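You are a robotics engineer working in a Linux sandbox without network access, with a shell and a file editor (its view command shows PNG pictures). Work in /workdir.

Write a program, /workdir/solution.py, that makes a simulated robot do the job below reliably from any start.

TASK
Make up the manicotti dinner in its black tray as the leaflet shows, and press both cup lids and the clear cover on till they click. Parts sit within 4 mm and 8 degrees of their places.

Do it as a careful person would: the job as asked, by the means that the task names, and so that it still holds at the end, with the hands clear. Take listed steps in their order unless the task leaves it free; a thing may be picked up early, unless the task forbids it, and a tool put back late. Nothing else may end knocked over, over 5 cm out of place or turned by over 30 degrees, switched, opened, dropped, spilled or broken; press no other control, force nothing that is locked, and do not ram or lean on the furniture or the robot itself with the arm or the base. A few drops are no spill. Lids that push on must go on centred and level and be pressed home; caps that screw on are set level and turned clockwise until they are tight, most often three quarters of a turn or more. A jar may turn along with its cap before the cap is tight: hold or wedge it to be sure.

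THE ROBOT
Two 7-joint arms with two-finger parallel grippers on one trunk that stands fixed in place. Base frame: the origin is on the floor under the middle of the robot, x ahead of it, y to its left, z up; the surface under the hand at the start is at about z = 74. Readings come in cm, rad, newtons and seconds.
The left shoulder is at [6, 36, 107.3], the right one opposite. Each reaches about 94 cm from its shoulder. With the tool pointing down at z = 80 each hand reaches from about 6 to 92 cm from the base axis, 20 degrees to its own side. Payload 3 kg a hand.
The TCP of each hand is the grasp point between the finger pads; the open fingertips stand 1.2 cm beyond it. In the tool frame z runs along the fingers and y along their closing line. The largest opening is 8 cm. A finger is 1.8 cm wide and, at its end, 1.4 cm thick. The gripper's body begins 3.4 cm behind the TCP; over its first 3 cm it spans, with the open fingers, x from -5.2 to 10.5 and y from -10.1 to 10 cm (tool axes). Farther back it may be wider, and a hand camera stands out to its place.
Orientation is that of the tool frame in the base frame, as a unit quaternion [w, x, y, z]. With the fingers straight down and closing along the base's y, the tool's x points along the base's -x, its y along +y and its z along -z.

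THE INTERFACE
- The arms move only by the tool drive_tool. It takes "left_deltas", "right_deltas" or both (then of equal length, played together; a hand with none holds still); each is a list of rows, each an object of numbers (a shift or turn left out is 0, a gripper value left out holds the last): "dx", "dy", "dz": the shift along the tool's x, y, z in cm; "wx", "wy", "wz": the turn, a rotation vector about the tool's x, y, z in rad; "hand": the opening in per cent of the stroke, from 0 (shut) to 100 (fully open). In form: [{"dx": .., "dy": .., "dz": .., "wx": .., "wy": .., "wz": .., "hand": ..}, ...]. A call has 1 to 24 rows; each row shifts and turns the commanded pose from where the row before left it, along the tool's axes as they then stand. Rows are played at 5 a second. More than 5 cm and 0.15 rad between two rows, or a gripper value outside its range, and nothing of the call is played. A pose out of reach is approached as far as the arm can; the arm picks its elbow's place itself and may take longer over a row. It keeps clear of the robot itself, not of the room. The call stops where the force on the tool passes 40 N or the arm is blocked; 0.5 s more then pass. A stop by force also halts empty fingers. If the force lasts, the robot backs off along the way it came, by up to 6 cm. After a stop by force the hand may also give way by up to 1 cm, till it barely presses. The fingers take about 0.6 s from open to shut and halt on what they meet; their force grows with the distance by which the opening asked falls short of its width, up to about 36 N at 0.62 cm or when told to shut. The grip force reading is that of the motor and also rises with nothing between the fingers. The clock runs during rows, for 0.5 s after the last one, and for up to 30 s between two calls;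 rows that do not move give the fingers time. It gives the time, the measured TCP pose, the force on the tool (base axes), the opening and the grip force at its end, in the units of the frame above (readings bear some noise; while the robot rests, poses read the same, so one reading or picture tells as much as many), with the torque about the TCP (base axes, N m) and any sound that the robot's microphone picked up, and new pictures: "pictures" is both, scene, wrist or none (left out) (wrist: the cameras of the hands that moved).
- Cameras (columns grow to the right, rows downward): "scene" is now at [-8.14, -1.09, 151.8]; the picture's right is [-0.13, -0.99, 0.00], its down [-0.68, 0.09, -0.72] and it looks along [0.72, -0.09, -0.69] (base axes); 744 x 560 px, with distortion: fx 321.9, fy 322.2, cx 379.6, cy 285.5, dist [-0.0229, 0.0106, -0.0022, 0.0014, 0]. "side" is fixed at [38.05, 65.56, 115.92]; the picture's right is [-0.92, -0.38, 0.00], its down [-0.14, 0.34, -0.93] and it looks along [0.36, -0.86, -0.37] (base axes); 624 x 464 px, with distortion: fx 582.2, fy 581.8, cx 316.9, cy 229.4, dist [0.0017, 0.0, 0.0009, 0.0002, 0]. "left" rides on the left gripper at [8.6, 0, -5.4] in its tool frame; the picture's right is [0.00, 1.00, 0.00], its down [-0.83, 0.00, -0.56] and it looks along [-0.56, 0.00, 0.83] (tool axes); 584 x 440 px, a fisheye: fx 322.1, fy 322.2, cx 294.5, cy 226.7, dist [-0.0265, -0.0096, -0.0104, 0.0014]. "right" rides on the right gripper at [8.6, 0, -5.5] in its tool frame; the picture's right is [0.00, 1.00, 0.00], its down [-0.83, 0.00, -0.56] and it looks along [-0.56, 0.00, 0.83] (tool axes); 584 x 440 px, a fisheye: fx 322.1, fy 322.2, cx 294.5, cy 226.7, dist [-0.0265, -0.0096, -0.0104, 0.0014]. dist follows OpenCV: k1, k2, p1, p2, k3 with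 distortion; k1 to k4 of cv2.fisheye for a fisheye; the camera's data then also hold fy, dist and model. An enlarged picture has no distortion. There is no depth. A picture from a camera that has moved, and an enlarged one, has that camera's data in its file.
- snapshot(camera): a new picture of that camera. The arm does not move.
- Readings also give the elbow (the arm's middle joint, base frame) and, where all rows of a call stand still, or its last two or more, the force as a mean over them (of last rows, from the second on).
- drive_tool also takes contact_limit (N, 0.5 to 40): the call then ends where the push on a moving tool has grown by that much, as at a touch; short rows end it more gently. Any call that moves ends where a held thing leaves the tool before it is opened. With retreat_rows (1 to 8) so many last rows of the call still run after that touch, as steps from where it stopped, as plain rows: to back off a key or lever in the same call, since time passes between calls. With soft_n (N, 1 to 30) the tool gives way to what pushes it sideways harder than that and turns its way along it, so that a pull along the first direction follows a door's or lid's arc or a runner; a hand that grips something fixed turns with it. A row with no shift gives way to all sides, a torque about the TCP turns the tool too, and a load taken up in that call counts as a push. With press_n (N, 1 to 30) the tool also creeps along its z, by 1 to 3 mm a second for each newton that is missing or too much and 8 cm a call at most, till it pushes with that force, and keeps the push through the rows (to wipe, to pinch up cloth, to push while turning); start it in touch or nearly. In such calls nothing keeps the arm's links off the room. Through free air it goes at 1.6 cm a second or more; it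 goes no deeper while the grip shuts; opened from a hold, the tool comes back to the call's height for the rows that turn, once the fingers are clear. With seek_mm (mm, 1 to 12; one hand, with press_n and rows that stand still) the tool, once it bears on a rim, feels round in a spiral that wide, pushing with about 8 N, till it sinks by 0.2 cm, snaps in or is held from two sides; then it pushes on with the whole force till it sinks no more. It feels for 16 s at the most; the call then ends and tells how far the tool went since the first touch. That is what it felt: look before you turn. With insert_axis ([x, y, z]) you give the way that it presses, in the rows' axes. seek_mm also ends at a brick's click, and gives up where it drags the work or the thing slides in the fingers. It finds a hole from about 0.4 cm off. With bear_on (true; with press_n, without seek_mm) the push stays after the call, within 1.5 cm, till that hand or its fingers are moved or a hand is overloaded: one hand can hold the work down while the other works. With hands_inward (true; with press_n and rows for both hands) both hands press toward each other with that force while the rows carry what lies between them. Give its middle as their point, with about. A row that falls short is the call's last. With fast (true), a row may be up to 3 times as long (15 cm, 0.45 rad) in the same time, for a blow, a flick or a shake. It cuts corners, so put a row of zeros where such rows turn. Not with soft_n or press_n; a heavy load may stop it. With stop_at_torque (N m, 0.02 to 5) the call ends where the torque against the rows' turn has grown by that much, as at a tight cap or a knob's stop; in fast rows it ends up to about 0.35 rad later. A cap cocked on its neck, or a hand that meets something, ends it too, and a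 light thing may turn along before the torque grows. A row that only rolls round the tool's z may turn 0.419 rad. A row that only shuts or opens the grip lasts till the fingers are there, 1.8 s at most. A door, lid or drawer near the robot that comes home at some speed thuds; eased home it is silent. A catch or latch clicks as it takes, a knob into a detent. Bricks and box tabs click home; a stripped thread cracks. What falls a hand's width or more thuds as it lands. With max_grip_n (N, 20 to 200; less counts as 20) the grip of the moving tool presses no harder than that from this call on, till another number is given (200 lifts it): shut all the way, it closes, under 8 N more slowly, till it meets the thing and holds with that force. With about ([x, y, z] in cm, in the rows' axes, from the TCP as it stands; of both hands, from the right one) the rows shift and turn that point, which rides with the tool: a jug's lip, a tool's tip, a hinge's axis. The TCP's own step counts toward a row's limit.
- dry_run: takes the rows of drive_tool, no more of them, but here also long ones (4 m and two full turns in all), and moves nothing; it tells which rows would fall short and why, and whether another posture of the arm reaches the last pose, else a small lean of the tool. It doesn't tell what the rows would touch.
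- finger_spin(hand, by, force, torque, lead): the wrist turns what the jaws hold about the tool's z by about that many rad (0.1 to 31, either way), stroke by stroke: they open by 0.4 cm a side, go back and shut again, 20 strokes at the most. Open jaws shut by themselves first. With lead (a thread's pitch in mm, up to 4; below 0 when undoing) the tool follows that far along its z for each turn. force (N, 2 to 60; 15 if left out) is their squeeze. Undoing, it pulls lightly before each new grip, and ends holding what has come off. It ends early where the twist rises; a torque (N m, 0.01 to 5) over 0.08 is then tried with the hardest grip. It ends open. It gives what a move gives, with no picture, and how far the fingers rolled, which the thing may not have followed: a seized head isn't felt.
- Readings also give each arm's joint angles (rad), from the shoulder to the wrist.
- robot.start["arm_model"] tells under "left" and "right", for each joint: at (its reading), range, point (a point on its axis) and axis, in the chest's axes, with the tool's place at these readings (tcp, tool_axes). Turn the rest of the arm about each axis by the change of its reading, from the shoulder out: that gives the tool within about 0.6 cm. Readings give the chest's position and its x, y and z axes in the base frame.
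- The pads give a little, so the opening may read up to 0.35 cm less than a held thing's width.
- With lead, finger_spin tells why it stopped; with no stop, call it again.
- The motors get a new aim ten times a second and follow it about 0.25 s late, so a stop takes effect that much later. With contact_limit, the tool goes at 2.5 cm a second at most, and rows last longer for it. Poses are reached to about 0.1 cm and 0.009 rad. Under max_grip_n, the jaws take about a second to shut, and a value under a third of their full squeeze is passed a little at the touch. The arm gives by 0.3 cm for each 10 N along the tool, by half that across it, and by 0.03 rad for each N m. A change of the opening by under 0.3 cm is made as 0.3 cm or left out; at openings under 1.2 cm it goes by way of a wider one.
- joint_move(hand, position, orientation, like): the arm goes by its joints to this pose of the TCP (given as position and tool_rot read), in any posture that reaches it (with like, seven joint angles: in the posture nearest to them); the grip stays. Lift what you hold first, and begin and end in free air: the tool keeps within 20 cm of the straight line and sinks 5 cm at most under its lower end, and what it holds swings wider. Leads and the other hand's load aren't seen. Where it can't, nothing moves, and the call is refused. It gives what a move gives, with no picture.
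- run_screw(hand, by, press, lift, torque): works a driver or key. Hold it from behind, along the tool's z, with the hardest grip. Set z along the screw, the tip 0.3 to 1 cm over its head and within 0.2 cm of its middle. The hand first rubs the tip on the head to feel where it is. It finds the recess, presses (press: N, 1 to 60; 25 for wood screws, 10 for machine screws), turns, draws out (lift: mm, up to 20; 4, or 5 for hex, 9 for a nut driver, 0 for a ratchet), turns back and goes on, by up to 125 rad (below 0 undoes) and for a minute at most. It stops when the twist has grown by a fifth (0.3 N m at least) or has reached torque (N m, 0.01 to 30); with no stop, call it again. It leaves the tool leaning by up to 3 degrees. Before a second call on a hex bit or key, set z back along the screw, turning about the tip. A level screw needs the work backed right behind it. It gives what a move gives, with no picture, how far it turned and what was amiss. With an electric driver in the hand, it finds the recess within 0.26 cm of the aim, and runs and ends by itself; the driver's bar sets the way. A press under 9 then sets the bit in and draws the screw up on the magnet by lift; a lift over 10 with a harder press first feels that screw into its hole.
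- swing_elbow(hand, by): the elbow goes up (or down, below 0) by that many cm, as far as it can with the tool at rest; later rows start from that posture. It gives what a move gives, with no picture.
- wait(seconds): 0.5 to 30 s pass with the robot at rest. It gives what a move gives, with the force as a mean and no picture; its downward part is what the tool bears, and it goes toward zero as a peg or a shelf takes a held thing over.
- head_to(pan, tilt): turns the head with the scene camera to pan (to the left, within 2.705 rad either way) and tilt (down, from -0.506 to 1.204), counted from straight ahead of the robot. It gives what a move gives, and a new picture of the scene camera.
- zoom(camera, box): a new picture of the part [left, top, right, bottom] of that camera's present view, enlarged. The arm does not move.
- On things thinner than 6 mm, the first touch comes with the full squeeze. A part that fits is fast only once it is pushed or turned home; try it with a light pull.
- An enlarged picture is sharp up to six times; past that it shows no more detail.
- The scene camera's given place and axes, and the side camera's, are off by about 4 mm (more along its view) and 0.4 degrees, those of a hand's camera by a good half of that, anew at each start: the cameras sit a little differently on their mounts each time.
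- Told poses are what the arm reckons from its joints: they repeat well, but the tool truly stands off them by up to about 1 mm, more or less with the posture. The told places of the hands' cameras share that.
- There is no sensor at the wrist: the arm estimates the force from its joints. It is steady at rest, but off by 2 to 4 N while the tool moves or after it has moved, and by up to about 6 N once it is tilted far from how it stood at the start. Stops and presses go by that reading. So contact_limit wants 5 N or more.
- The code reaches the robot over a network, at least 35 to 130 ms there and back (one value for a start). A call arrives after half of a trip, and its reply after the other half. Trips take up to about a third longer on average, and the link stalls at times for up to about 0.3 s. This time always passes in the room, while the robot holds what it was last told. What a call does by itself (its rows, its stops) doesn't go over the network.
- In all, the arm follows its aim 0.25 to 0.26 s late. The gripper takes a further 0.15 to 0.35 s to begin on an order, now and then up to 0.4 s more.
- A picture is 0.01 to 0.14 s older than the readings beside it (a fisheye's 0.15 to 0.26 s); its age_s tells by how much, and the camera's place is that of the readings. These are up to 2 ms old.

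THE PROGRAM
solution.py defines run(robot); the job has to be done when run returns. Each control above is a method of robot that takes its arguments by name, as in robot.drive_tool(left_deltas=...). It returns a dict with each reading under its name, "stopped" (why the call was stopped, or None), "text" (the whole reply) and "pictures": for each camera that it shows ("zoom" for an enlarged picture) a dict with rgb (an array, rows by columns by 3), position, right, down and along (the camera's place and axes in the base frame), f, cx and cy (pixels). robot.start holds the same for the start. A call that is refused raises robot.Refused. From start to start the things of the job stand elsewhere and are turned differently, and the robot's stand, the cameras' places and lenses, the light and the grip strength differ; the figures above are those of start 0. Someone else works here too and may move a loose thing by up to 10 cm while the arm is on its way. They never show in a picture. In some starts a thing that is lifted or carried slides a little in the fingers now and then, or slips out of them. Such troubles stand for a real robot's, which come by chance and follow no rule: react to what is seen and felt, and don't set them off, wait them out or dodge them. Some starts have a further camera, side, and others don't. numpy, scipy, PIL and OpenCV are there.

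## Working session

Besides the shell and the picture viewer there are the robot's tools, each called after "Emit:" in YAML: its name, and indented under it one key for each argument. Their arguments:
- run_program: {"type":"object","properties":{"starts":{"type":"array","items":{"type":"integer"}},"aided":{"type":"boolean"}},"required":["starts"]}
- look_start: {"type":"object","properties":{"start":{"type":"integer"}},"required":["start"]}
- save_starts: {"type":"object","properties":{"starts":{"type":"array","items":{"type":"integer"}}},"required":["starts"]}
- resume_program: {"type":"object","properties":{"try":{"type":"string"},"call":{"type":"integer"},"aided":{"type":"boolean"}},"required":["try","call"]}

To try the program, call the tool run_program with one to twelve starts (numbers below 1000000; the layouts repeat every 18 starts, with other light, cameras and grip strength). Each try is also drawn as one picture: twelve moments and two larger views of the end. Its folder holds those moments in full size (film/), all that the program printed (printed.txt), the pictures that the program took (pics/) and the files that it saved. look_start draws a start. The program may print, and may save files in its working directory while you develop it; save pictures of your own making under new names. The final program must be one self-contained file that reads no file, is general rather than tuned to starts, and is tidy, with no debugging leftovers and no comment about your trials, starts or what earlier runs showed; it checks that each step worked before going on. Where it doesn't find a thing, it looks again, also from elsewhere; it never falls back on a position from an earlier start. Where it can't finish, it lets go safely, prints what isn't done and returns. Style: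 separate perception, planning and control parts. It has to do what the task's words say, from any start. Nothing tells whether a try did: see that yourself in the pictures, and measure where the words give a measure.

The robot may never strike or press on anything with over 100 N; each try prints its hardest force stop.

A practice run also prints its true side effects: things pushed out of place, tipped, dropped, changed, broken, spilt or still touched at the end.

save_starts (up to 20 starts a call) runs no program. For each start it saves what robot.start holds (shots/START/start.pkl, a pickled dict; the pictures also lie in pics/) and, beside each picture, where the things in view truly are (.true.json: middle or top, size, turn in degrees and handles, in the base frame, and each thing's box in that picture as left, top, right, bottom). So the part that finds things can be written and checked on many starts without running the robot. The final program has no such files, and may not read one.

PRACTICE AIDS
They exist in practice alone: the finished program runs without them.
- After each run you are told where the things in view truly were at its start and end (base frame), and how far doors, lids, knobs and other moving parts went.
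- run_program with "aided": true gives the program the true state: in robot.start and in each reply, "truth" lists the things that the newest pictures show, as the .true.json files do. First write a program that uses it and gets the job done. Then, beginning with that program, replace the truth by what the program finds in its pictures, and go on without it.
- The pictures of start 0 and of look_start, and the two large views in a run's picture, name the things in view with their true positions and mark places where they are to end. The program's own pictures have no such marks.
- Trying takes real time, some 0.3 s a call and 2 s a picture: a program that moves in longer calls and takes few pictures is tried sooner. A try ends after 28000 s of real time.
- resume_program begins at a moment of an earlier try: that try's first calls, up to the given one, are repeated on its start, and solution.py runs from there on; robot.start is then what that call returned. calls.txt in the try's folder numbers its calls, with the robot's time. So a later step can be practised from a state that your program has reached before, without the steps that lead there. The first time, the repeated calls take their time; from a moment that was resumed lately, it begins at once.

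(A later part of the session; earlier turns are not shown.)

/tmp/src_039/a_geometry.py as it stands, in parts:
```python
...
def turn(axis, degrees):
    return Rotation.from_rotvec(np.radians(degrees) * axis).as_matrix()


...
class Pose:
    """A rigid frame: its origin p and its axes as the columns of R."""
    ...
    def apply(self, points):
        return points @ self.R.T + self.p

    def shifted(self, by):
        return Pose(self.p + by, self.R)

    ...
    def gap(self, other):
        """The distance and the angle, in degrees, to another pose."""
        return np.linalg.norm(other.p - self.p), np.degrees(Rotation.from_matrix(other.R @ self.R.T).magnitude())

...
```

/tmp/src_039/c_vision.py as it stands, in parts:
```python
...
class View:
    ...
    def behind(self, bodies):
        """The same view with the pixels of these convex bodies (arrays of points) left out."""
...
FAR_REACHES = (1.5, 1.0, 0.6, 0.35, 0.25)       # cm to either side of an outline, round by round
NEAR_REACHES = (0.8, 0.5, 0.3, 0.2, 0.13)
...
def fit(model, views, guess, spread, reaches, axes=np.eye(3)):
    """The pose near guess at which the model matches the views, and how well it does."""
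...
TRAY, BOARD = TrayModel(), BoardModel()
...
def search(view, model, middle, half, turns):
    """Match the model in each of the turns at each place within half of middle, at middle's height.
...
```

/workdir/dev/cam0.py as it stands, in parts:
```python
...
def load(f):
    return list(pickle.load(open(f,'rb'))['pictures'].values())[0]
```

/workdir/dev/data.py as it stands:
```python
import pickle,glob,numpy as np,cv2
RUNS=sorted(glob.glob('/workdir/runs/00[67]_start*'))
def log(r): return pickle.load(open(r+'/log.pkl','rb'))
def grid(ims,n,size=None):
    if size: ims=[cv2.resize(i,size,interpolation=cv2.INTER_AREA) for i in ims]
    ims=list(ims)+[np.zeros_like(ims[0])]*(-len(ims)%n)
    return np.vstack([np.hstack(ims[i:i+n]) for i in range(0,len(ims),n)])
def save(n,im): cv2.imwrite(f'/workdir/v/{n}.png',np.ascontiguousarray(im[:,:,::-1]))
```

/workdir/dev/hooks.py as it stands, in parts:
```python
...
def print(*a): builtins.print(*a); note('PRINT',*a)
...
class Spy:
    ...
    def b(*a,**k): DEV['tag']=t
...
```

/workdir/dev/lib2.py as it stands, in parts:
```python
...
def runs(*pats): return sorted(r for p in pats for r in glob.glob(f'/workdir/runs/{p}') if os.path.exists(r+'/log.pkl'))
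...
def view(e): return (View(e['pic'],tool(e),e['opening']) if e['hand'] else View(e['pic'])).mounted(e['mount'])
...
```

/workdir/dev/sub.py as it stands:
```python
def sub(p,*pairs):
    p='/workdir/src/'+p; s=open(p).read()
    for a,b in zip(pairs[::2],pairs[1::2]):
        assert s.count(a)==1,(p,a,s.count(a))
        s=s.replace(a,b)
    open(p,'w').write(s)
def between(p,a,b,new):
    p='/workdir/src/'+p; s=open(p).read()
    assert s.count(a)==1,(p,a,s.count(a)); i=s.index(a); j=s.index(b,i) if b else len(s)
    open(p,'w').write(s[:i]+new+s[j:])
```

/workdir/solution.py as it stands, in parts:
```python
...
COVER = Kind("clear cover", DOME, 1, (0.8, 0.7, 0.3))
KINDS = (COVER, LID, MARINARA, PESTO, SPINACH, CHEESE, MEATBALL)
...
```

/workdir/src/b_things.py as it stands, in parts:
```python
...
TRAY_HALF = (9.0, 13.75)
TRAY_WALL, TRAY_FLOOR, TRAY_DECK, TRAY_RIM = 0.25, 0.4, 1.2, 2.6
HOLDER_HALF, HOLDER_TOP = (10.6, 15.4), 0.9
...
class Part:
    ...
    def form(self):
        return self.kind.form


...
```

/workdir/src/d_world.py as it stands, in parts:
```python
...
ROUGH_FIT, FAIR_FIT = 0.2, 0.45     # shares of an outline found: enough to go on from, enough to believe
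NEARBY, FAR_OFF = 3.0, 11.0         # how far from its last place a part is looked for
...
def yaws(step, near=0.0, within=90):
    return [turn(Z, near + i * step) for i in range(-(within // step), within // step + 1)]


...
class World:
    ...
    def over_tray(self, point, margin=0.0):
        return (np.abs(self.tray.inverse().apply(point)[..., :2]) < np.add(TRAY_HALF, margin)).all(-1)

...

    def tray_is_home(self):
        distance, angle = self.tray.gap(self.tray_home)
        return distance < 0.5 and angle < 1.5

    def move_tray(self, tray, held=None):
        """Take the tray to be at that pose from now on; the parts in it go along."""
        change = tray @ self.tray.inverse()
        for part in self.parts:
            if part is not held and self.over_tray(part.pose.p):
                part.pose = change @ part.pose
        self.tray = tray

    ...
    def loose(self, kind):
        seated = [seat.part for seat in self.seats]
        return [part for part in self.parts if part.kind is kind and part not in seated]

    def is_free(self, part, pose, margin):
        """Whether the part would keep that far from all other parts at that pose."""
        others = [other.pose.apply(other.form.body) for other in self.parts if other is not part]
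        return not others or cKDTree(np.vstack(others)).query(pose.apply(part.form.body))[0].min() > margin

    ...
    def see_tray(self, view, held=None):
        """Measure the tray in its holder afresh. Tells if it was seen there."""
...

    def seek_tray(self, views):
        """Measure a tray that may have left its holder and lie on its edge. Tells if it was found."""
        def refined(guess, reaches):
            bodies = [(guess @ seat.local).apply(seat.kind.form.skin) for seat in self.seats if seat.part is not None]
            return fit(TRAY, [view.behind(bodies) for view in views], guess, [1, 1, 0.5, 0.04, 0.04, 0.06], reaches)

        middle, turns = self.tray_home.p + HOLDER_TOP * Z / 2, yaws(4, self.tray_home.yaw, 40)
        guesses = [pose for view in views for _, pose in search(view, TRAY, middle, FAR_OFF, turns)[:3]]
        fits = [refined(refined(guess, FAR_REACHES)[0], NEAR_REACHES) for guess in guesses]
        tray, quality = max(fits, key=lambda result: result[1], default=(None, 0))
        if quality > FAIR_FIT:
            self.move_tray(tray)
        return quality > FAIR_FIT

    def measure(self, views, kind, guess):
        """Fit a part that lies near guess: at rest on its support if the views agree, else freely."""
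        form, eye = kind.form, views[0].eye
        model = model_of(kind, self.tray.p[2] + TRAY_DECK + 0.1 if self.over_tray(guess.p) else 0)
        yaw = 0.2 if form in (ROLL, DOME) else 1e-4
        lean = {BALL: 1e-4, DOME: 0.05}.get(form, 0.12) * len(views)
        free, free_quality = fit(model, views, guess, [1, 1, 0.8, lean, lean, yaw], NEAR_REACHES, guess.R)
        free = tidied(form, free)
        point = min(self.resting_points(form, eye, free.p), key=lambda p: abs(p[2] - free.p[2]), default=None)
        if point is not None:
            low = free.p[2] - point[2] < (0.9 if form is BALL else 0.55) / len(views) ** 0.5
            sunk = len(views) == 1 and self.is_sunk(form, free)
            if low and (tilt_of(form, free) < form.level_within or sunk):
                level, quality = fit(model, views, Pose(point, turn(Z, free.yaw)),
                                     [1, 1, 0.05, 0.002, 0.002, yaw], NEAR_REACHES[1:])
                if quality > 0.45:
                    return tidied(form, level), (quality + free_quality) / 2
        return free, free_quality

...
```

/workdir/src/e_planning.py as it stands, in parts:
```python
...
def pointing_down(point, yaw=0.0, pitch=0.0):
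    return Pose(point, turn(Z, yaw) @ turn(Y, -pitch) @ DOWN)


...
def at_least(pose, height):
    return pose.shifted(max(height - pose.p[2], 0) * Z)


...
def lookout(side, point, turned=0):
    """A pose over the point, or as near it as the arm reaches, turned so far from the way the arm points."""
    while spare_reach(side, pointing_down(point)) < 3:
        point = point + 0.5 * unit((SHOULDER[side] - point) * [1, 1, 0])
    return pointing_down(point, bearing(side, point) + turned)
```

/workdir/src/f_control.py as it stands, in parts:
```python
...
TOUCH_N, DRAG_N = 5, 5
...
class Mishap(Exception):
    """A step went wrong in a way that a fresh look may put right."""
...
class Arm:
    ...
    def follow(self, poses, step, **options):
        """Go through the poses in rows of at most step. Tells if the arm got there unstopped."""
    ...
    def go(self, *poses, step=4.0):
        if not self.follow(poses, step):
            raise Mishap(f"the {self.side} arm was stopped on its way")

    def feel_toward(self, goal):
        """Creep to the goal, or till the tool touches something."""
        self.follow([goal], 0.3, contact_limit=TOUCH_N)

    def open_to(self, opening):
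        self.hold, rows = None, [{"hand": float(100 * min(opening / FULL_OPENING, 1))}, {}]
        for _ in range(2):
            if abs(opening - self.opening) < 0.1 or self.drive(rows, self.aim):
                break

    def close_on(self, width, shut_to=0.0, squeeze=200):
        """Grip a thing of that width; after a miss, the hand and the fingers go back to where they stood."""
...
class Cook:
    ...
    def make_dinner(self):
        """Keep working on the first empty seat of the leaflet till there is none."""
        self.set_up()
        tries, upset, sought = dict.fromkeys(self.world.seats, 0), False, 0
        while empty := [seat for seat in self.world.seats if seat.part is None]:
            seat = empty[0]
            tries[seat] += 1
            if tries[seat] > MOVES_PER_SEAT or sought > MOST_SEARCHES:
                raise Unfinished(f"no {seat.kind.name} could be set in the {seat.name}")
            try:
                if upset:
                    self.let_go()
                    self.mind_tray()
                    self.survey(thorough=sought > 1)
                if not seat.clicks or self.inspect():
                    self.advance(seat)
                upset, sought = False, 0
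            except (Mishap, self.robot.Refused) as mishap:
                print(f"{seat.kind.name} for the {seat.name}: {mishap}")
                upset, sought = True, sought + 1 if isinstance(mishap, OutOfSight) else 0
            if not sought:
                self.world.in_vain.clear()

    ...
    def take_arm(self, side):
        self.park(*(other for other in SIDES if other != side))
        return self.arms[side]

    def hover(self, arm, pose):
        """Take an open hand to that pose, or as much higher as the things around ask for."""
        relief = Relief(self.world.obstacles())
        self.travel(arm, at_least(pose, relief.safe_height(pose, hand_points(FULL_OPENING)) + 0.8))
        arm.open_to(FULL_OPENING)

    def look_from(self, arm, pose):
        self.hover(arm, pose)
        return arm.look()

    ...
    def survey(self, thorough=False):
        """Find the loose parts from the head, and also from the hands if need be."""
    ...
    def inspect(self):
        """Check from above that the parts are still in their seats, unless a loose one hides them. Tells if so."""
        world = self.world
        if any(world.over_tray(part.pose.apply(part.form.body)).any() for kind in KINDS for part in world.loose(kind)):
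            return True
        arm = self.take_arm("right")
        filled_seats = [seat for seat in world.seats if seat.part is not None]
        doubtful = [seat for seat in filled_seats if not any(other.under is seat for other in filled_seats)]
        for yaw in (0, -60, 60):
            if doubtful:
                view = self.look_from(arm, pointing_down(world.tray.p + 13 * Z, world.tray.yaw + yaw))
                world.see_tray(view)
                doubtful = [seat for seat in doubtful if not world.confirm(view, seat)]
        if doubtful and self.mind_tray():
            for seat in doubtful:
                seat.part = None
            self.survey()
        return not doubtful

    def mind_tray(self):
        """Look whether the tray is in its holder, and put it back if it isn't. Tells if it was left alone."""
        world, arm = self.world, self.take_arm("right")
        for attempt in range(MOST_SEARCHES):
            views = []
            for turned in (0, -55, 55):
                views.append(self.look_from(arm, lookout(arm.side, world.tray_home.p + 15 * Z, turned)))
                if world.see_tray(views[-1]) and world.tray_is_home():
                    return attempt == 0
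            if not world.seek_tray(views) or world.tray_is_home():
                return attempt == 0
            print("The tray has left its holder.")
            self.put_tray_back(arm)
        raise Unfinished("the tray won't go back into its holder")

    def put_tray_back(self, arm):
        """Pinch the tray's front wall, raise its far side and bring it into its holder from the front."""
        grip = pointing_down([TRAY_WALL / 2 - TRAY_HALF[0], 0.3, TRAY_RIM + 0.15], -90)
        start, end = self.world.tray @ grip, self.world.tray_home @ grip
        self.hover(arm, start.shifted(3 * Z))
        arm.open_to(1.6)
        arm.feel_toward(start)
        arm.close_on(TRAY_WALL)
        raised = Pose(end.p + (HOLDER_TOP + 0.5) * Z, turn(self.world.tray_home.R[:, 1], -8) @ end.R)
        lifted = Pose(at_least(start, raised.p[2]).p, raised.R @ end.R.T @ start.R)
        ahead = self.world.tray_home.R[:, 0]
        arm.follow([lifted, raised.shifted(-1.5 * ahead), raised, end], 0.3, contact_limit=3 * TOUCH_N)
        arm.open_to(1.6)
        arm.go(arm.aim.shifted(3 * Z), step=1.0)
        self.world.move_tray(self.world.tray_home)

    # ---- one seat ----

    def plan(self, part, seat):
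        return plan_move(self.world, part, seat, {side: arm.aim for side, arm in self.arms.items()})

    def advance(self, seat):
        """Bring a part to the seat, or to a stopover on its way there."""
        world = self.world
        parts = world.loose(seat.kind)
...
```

```bash
cd /workdir; python - <<'E'
exec(open('dev/sub.py').read())
sub('d_world.py','''    def tray_is_home(self):
        distance, angle = self.tray.gap(self.tray_home)
        return distance < 0.5 and angle < 1.5

''','')
between('d_world.py','    def seek_tray(self, views):','    def measure(self, views','''    def stray_tray(self, views):
        """The tray's pose if the views plainly show it out of its holder, where it may lie on the edge."""
        def refined(guess, reaches):
            bodies = [(guess @ seat.local).apply(seat.kind.form.skin) for seat in self.seats if seat.part is not None]
            return fit(TRAY, [view.behind(bodies) for view in views], guess, [1, 1, 0.5, 0.04, 0.04, 0.06], reaches)

        home = self.tray_home
        guesses = [pose for view in views
                   for _, pose in search(view, TRAY, home.p + HOLDER_TOP / 2 * Z, FAR_OFF, yaws(4, home.yaw, 40))[:3]]
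        tray, quality = max((refined(refined(guess, FAR_REACHES)[0], NEAR_REACHES) for guess in [home] + guesses),
                            key=lambda result: result[1])
        return tray if quality > FAIR_FIT and tray.gap(home)[0] > 0.5 else None

''')
between('f_control.py','        if doubtful and self.mind_tray():','    # ---- one seat','''        if doubtful:
            self.mind_tray()
            for seat in doubtful:
                seat.part = None
            self.survey()
        return not doubtful

    def mind_tray(self):
        """Look whether the tray is still in its holder, and put it back if it isn't."""
        world, arm, views = self.world, self.take_arm("right"), []
        for turned in (0, -55, 55):
            views.append(self.look_from(arm, lookout(arm.side, world.tray_home.p + 15 * Z, turned)))
            if world.see_tray(views[-1]):
                return
        tray = world.stray_tray(views)
        if tray is not None:
            world.move_tray(tray)
            self.put_tray_back(arm)
            world.move_tray(world.tray_home)
            raise Mishap("the tray had left its holder")

    def put_tray_back(self, arm):
        """Pinch the tray's front wall, raise its far side and bring it into its holder from the front."""
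        home = self.world.tray_home
        grip = pointing_down([TRAY_WALL / 2 - TRAY_HALF[0], 0.3, TRAY_RIM + 0.15], -90)
        start, end = self.world.tray @ grip, home @ grip
        self.hover(arm, start.shifted(3 * Z))
        arm.open_to(1.6)
        arm.feel_toward(start)
        if arm.pose.gap(start)[0] > 0.6:
            raise Mishap("the fingers don't get at the tray's wall")
        arm.close_on(TRAY_WALL)
        raised = Pose(end.p + (HOLDER_TOP + 0.5) * Z, turn(home.R[:, 1], -8) @ end.R)
        lifted = Pose(at_least(start, raised.p[2]).p, raised.R @ end.R.T @ start.R)
        arm.follow([lifted, raised.shifted(-1.5 * home.R[:, 0]), raised, end], 0.3, contact_limit=3 * TOUCH_N)
        arm.open_to(1.6)
        arm.go(arm.aim.shifted(3 * Z), step=1.0)

''')
E
sed -i "s/^wrap(World,'seek_tray'.*/wrap(World,'stray_tray',lambda r,b,w,v:note('  SEEK',len(DEV['log'])-1,r and (r.p,'%.1f'%r.yaw,'tilt %.1f'%angle_between(r.R[:,2],Z)),_ttray()))/" dev/traypull.py
cat > /tmp/t2.py <<'E'
import sys; sys.path.insert(0,'/workdir/dev')
from lib2 import *
n=0
for r in runs(*sys.argv[1:]):
    L=pickle.load(open(r+'/log.pkl','rb'))
    for i,e in enumerate(L):
        if e['hand'] and any(c[0]=='study' for c in e['calls']):
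            W=world(e); c=[c for c in e['calls'] if c[0]=='study'][0]
            if not W.over_tray(c[3][0],3): continue
            views=[view(x) for x in L[i-2:i+1]]
            seen=[world(e).see_tray(v) for v in views]
            t0=time.process_time(); s=W.stray_tray(views); n+=1
            if s is not None or not all(seen): print(os.path.basename(r),i,e['parts'][c[1]][0],seen,s and (s.p-W.tray_home.p,'%.1f'%s.gap(W.tray_home)[1]),'%.1fs'%(time.process_time()-t0),flush=True)
print('cases',n)
E
ls runs/*/log.pkl | wc -l; OPENBLAS_NUM_THREADS=1 timeout 560 python /tmp/t2.py '01*' '02*' '03*'
```

```text
43
027_start35 6 cup lid [np.True_, np.True_, np.False_] None 2.6s
cases 12
```

```bash
cd /workdir; cat > /tmp/t3.py <<'E'
import sys; sys.path.insert(0,'/workdir/dev')
from lib2 import *
n=0
for r in runs(*sys.argv[1:]):
    L=pickle.load(open(r+'/log.pkl','rb'))
    for i,e in enumerate(L):
        if e['hand'] and (e['tag']=='inspect' or i==len(L)-1):
            W=world(e); v=view(e)
            seen=world(e).see_tray(v); s=W.stray_tray([v]); n+=1
            if s is not None or not seen: print(os.path.basename(r),i,e['tag'],i==len(L)-1,seen,s and (s.p-W.tray_home.p,'%.1f'%s.gap(W.tray_home)[1]),flush=True)
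print('cases',n)
E
(OPENBLAS_NUM_THREADS=1 timeout 560 python /tmp/t3.py '01*' '02*' > /tmp/t3a.txt &  OPENBLAS_NUM_THREADS=1 timeout 560 python /tmp/t3.py '03*' > /tmp/t3b.txt; wait); cat /tmp/t3a.txt /tmp/t3b.txt
```

```text
024_start28 16 set_up True True (array([-0.47, -0.29,  0.02]), '0.1')
025_start36 31 check True False None
026_start28 22 inspect False True (array([-0.79, -1.22,  0.13]), '7.1')
026_start28 27 inspect False True (array([-0.85, -1.26,  0.13]), '7.3')
026_start28 36 check True False None
027_start35 18 check True False None
028_start35 8 check True False (array([-0.59,  1.91,  1.4 ]), '2.7')
029_start36 8 check True False None
cases 15
032_start41 138 check True False (array([10.6 , -9.6 , -0.27]), '4.4')
032_start44 145 check True False (array([8.36, 4.07, 0.83]), '4.6')
033_start23 80 check True False (array([-0.7 ,  2.96,  1.41]), '1.0')
033_start28 82 check True False None
033_start36 72 check True False None
033_start39 118 check True False None
033_start41 80 check True False None
033_start43 76 check True False (array([-0.61,  2.86,  1.41]), '2.4')
033_start44 76 check True False None
033_start47 88 check True False None
034_start23 173 look_all_round True True (array([-1.16,  1.59,  0.7 ]), '7.0')
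034_start28 102 look_all_round True True (array([-0.7 ,  0.92,  0.64]), '1.8')
036_start23 36 check True False None
038_start24 81 check True False None
038_start31 64 inspect False True (array([ 0.25, -0.47,  0.04]), '2.3')
038_start31 69 inspect False True (array([ 0.27, -0.46,  0.04]), '2.4')
038_start31 74 inspect False True (array([ 0.18, -0.45,  0.13]), '2.8')
038_start31 78 check True False None
038_start36 68 inspect False True (array([-0.4 , -0.28,  0.34]), '0.8')
038_start36 72 check True False None
038_start40 76 check True False None
038_start45 79 check True False None
038_start49 77 check True False None
cases 83
```

```bash
cd /workdir; cat > /tmp/t4.py <<'E'
import sys; sys.path.insert(0,'/workdir/dev')
from lib2 import *
Q=[]
_fit=fit
def fit2(*a,**k):
    r=_fit(*a,**k); Q.append(r); return r
import lib2; lib2.fit=fit2
def go(name,i,W,views,e):
    Q.clear(); s=W.stray_tray(views); fin=Q[1::2]; b=max(fin,key=lambda r:r[1])
    t=[t for t in e['truth'] if t['name']=='dinner tray']
    print(name,i,len(views),'seated',sum(s.part is not None for s in W.seats),'best %.2f home %.2f'%(b[1],fin[0][1]),b[0].p-W.tray_home.p,'%.1f'%b[0].gap(W.tray_home)[1],t and (t[0]['centre'],t[0]['tilt']),flush=True)
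if sys.argv[1]=='a':
  for r in runs('045*','046*'):
    L=pickle.load(open(r+'/log.pkl','rb'))
    for l in open(r+'/out.txt'):
        if 'SEEK' in l:
            i=int(l.split('SEEK')[1].split()[0]); go(os.path.basename(r),i,world(L[i]),[view(x) for x in L[i-2:i+1]],L[i])
else:
  for l in open('/tmp/t3a.txt').readlines()+open('/tmp/t3b.txt').readlines():
    if 'array' in l:
        n,i=l.split()[:2]; i=int(i); L=pickle.load(open(f'/workdir/runs/{n}/log.pkl','rb')); go(n,i,world(L[i]),[view(L[i])],L[i])
E
(OPENBLAS_NUM_THREADS=1 timeout 560 python /tmp/t4.py a > /tmp/t4a.txt 2>&1 &  OPENBLAS_NUM_THREADS=1 timeout 560 python /tmp/t4.py b > /tmp/t4b.txt 2>&1; wait); cat /tmp/t4a.txt; echo; cat /tmp/t4b.txt
```

```text
045_start21 24 3 seated 1 best 0.94 home 0.94 [-0.52 -0.65  0.94] 3.9 ([77.1, -14.6, 76.2], 4)
045_start21 56 3 seated 5 best 0.86 home 0.23 [-2.21  2.9   1.02] 9.7 ([75.5, -11.2, 76.3], 4)
045_start21 59 3 seated 5 best 0.87 home 0.31 [-1.2   1.67  0.9 ] 5.6 ([76.4, -12.4, 76.2], 1)
045_start21 62 3 seated 5 best 0.88 home 0.31 [-1.21  1.65  0.89] 5.5 ([76.4, -12.4, 76.2], 1)
045_start21 65 3 seated 5 best 0.89 home 0.89 [-1.06  1.29  0.98] 3.8 ([76.5, -12.7, 76.3], 0)
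045_start33 51 3 seated 3 best 0.82 home 0.82 [-0.31  0.02  0.46] 3.2 ([77.3, -14.0, 75.8], 3)
045_start33 76 3 seated 7 best 0.60 home 0.16 [-3.14 -2.73  0.88] 9.3 ([74.5, -16.4, 76.3], 4)
045_start33 79 3 seated 7 best 0.90 home 0.90 [-1.14 -0.7   0.87] 6.4 ([76.5, -14.7, 76.2], 3)
045_start33 82 3 seated 7 best 0.90 home 0.90 [-1.14 -0.69  0.86] 6.3 ([76.5, -14.7, 76.2], 3)
045_start33 85 3 seated 7 best 0.89 home 0.89 [-1.14 -0.61  0.92] 6.5 ([76.5, -14.6, 76.2], 4)
045_start33 88 3 seated 7 best 0.90 home 0.90 [-1.14 -0.6   0.93] 6.5 ([76.5, -14.6, 76.2], 4)
045_start58 24 3 seated 1 best 0.95 home 0.35 [ 0.23 -2.42  0.98] 5.3 ([77.8, -16.4, 76.3], 0)
045_start58 60 3 seated 5 best 0.82 home 0.33 [-0.35 -2.16  0.94] 7.4 ([77.3, -16.2, 76.3], 1)
045_start58 77 3 seated 8 best 0.87 home 0.86 [-1.2   0.24  0.76] 4.3 ([76.4, -13.8, 76.1], 3)
046_start10 52 3 seated 5 best 0.79 home 0.29 [-0.87  3.26  0.99] 0.4 ([76.7, -10.8, 76.3], 0)
046_start10 72 3 seated 7 best 0.75 home 0.33 [ 0.93 -2.41  0.96] 0.6 ([78.5, -16.4, 76.3], 0)
046_start10 87 3 seated 8 best 0.56 home 0.23 [-1.72 -2.7   0.9 ] 3.0 ([75.9, -16.4, 76.2], 1)
046_start10 106 3 seated 11 best 0.65 home 0.60 [-0.85  0.19  0.44] 3.1 ([76.8, -14.1, 75.8], 3)
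046_start21 48 3 seated 5 best 0.90 home 0.32 [ 0.54 -4.1   0.94] 0.9 ([78.1, -18.1, 76.3], 0)
046_start21 64 3 seated 7 best 0.83 home 0.20 [-2.66  2.35  0.88] 1.6 ([74.9, -11.7, 76.2], 1)
046_start21 93 3 seated 11 best 0.68 home 0.68 [-0.61 -0.07  0.44] 3.0 ([77.1, -14.1, 75.8], 3)
046_start33 44 3 seated 4 best 0.88 home 0.26 [-3.83  0.99  0.95] 2.7 ([73.8, -13.0, 76.2], 1)
046_start33 72 3 seated 7 best 0.73 home 0.22 [-2.12  0.21  0.88] 1.7 ([75.5, -13.8, 76.2], 0)
046_start33 103 3 seated 11 best 0.64 home 0.26 [-1.92 -1.57  0.97] 6.0 ([75.7, -15.5, 76.3], 0)
046_start47 42 3 seated 2 best 0.90 home 0.24 [-2.7   2.61  0.99] 5.3 ([74.9, -11.4, 76.3], 0)
046_start47 76 3 seated 7 best 0.72 home 0.31 [-0.08 -3.92  0.96] 3.8 ([77.6, -17.9, 76.3], 4)
046_start47 102 3 seated 9 best 0.55 home 0.24 [-2.17 -3.52  0.93] 1.8 ([75.4, -17.2, 76.2], 1)
046_start47 105 3 seated 9 best 0.61 home 0.61 [0.09 0.27 0.45] 2.1 ([77.7, -13.7, 75.8], 2)
046_start47 119 3 seated 10 best 0.61 home 0.26 [ 0.63 -1.49  0.96] 8.4 ([78.2, -15.5, 76.3], 0)

024_start28 16 1 seated 0 best 0.48 home 0.48 [-0.47 -0.29  0.02] 0.1 ([77.7, -14.1, 75.3], 0)
026_start28 22 1 seated 9 best 0.59 home 0.48 [-0.79 -1.22  0.13] 7.1 ([77.7, -14.1, 75.3], 0)
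026_start28 27 1 seated 10 best 0.60 home 0.50 [-0.85 -1.26  0.13] 7.3 ([77.7, -14.1, 75.3], 0)
028_start35 8 1 seated 11 best 0.50 home 0.50 [-0.59  1.91  1.4 ] 2.7 ([77.7, -13.9, 75.3], 0)
032_start41 138 1 seated 11 best 0.46 home 0.37 [10.6  -9.6  -0.27] 4.4 ([77.7, -14.1, 75.3], 0)
032_start44 145 1 seated 11 best 0.62 home 0.31 [8.36 4.07 0.83] 4.6 ([77.7, -13.9, 75.3], 0)
033_start23 80 1 seated 11 best 0.69 home 0.47 [-0.7   2.96  1.41] 1.0 ([77.7, -13.9, 75.3], 0)
033_start43 76 1 seated 11 best 0.48 home 0.27 [-0.61  2.86  1.41] 2.4 ([77.7, -13.9, 75.3], 0)
034_start23 173 1 seated 7 best 0.60 home 0.59 [-1.16  1.59  0.7 ] 7.0 ([77.7, -14.0, 75.3], 0)
034_start28 102 1 seated 7 best 0.84 home 0.83 [-0.7   0.92  0.64] 1.8 ([77.7, -14.1, 75.3], 0)
038_start31 64 1 seated 9 best 0.60 home 0.48 [ 0.25 -0.47  0.04] 2.3 ([77.7, -14.1, 75.3], 0)
038_start31 69 1 seated 10 best 0.64 home 0.57 [ 0.27 -0.46  0.04] 2.4 ([77.7, -14.1, 75.3], 0)
038_start31 74 1 seated 11 best 0.67 home 0.52 [ 0.18 -0.45  0.13] 2.8 ([77.7, -14.1, 75.3], 0)
038_start36 68 1 seated 11 best 0.55 home 0.52 [-0.4  -0.28  0.34] 0.8 ([77.7, -14.0, 75.3], 0)
```

```bash
cd /workdir; python - <<'E'
exec(open('dev/sub.py').read())
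sub('d_world.py','''        """The tray's pose if the views plainly show it out of its holder, where it may lie on the edge."""''',
'''        """The tray's pose if the views show that it has left its holder and lies up on the holder's edge."""''',
'''        return tray if quality > FAIR_FIT and tray.gap(home)[0] > 0.5 else None
''','''        return tray if quality > FAIR_FIT and tray.p[2] - home.p[2] > HOLDER_TOP / 3 else None
''',
'''    def is_free(self, part, pose, margin):
''','''    def hides_tray(self, kind):
        """Whether a loose part of that kind reaches over the tray."""
        return any(self.over_tray(part.pose.apply(part.form.body)).any() for part in self.loose(kind))

    def is_free(self, part, pose, margin):
''')
sub('f_control.py','''                    self.mind_tray()
                    self.survey(thorough=sought > 1)
''','''                    self.survey(thorough=sought > 1)
                    self.mind_tray()
''',
'''        if any(world.over_tray(part.pose.apply(part.form.body)).any() for kind in KINDS for part in world.loose(kind)):
''','''        if any(map(world.hides_tray, KINDS)):
''',
'''        """Look whether the tray is still in its holder, and put it back if it isn't."""
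        world, arm, views = self.world, self.take_arm("right"), []
''','''        """Look whether the tray is still in its holder, unless the cover hides it, and put it back if it isn't."""
        world = self.world
        if world.hides_tray(COVER):
            return
        arm, views = self.take_arm("right"), []
''')
E
sed -i 's/if not PULLS: PULLS.update(.*/if not PULLS: PULLS.update({int(_rng.integers(1,7)):0,int(_rng.integers(7,12)):0})/' dev/traypull.py
dev/build.sh dev/hooks.py dev/traypull.py; awk 'length>120' src/*.py; python -m pyflakes solution.py 2>&1 | head
```

```text
1972 solution.py
python3.13: No module named pyflakes
```

Emit:
run_program:
  starts: [5,26,44]
  aided: true

```text
start 5: the program ran to its end; ended at 862 s after 556 calls; force stops 1, the hardest at 48 N; side effects: none; picture: runs/047_start5/film.png
truly, at the start (base frame, cm): frozen cheese manicotti middle [84.8, 27.8, 76.6], turned -79.0 degrees; frozen spinach manicotti middle [86.2, 17.6, 76.6], turned -86.0 degrees; frozen cheese manicotti middle [85.5, 22.7, 76.6], turned -80.0 degrees; frozen spinach manicotti middle [87.0, 12.4, 76.6], turned -84.0 degrees; frozen meatball middle [73.7, 25.2, 76.9], turned -82.0 degrees; frozen meatball middle [75.3, 18.6, 76.9], turned -32.0 degrees; frozen meatball middle [75.7, 11.8, 76.9], turned 18.0 degrees; marinara portion cup middle [65.8, 22.1, 77.0], turned -82.0 degrees; pesto portion cup middle [67.2, 12.6, 77.0], turned -82.0 degrees; portion cup lid middle [59.5, -7.6, 74.5], turned -93.0 degrees; portion cup lid middle [61.6, -27.2, 74.5], turned -119.0 degrees; dome cover middle [77.4, -46.1, 76.6], turned 3.0 degrees; dinner tray middle [77.6, -14.0, 75.3], turned -90.0 degrees; prep board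 middle [78.2, 19.0, 74.6], turned -82.0 degrees
truly, at the end (base frame, cm): frozen cheese manicotti middle [80.4, -3.7, 75.8], turned -90.0 degrees; frozen spinach manicotti middle [80.2, -8.0, 75.8], turned -90.0 degrees; frozen cheese manicotti middle [80.4, -12.9, 75.8], turned -90.0 degrees; frozen spinach manicotti middle [80.4, -17.3, 75.8], turned -89.0 degrees; frozen meatball middle [72.3, -4.4, 76.1], turned -98.0 degrees; frozen meatball middle [72.3, -10.5, 76.1], turned -46.0 degrees; frozen meatball middle [72.3, -16.6, 76.1], turned 18.0 degrees; marinara portion cup middle [81.7, -23.3, 76.2], turned -111.0 degrees; pesto portion cup middle [73.6, -23.2, 76.2], turned -103.0 degrees; portion cup lid middle [73.6, -23.2, 77.9], turned -77.0 degrees; portion cup lid middle [81.7, -23.3, 77.9], turned -103.0 degrees; dome cover middle [77.7, -13.9, 78.6], turned -90.0 degrees
cheese manicotti for the slot 3: the tray had left its holder
cup lid for the top of the marinara cup: the tray had left its holder
The dinner is made up; lids and cover clicked home.

start 26: the program ran to its end; ended at 685 s after 432 calls; force stops 1, the hardest at 41 N; side effects: none; picture: runs/047_start26/film.png
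truly, at the start (base frame, cm): frozen cheese manicotti middle [82.0, 26.4, 76.6], turned -89.0 degrees; frozen spinach manicotti middle [81.7, 16.0, 76.6], turned -96.0 degrees; frozen cheese manicotti middle [81.8, 21.2, 76.6], turned -90.0 degrees; frozen spinach manicotti middle [81.5, 10.8, 76.6], turned -94.0 degrees; frozen meatball middle [70.7, 25.7, 76.9], turned -92.0 degrees; frozen meatball middle [71.1, 18.9, 76.9], turned -42.0 degrees; frozen meatball middle [70.3, 12.1, 76.9], turned 8.0 degrees; marinara portion cup middle [62.3, 23.9, 77.0], turned -92.0 degrees; pesto portion cup middle [62.0, 14.3, 77.0], turned -92.0 degrees; portion cup lid middle [61.8, -14.4, 74.5], turned -97.0 degrees; portion cup lid middle [60.8, -25.0, 74.5], turned -97.0 degrees; dome cover middle [81.8, -45.7, 76.6], turned 13.0 degrees; prep board middle [74.0, 18.8, 74.6], turned -92.0 degrees; dinner tray middle [77.6, -14.0, 75.3], turned -90.0 degrees
truly, at the end (base frame, cm): frozen cheese manicotti middle [80.4, -3.6, 75.8], turned -91.0 degrees; frozen spinach manicotti middle [80.4, -8.4, 75.8], turned -90.0 degrees; frozen cheese manicotti middle [80.3, -12.9, 75.8], turned -90.0 degrees; frozen spinach manicotti middle [80.3, -17.5, 75.8], turned -90.0 degrees; frozen meatball middle [72.3, -4.4, 76.1], turned -122.0 degrees; frozen meatball middle [72.2, -10.5, 76.2], turned -15.0 degrees; frozen meatball middle [72.3, -16.7, 76.1], turned 9.0 degrees; marinara portion cup middle [81.7, -23.4, 76.2], turned -107.0 degrees; pesto portion cup middle [73.5, -23.4, 76.2], turned -105.0 degrees; portion cup lid middle [73.5, -23.4, 77.9], turned -81.0 degrees; portion cup lid middle [81.7, -23.4, 77.9], turned -82.0 degrees; dome cover middle [77.7,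 -14.0, 78.6], turned -90.0 degrees
meatball for the round pocket 2: deliberate
meatball for the round pocket 1: the tray had left its holder
cup lid for the top of the marinara cup: deliberate
The dinner is made up; lids and cover clicked home.

start 44: the program ran to its end; ended at 1515 s after 1016 calls; force stops 0; side effects: none; picture: runs/047_start44/film.png
truly, at the start (base frame, cm): frozen cheese manicotti middle [82.0, 26.4, 76.6], turned -89.0 degrees; frozen spinach manicotti middle [81.7, 16.0, 76.6], turned -96.0 degrees; frozen cheese manicotti middle [81.8, 21.2, 76.6], turned -90.0 degrees; frozen spinach manicotti middle [81.5, 10.8, 76.6], turned -94.0 degrees; frozen meatball middle [70.7, 25.7, 76.9], turned -92.0 degrees; frozen meatball middle [71.1, 18.9, 76.9], turned -42.0 degrees; frozen meatball middle [70.3, 12.1, 76.9], turned 8.0 degrees; marinara portion cup middle [62.3, 23.9, 77.0], turned -92.0 degrees; pesto portion cup middle [62.0, 14.3, 77.0], turned -92.0 degrees; portion cup lid middle [61.8, -14.4, 74.5], turned -97.0 degrees; portion cup lid middle [60.8, -25.0, 74.5], turned -97.0 degrees; dome cover middle [81.8, -45.7, 76.6], turned 13.0 degrees; dinner tray middle [77.6, -14.0, 75.3], turned -90.0 degrees; prep board middle [74.0, 18.8, 74.6], turned -92.0 degrees
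truly, at the end (base frame, cm): frozen cheese manicotti middle [80.3, -3.6, 75.8], turned 90.0 degrees; frozen spinach manicotti middle [80.3, -8.2, 75.8], turned 90.0 degrees; frozen cheese manicotti middle [80.3, -12.9, 75.8], turned -90.0 degrees; frozen spinach manicotti middle [80.2, -17.3, 75.8], turned -90.0 degrees; frozen meatball middle [72.3, -4.4, 76.1], turned -122.0 degrees; frozen meatball middle [72.3, -10.5, 76.1], turned -59.0 degrees; frozen meatball middle [72.3, -16.6, 76.1], turned 8.0 degrees; marinara portion cup middle [81.7, -23.3, 76.2], turned -124.0 degrees; pesto portion cup middle [73.7, -23.3, 76.2], turned -92.0 degrees; portion cup lid middle [73.7, -23.3, 77.9], turned -82.0 degrees; portion cup lid middle [81.7, -23.3, 77.9], turned -81.0 degrees; dome cover middle [77.7, -13.9, 78.6], turned -90.0 degrees
meatball for the round pocket 2: deliberate
meatball for the round pocket 1: the tray had left its holder
marinara cup for the back cup pocket: the tray had left its holder
cup lid for the top of the pesto cup: the tray had left its holder
The dinner is made up; lids and cover clicked home.
```

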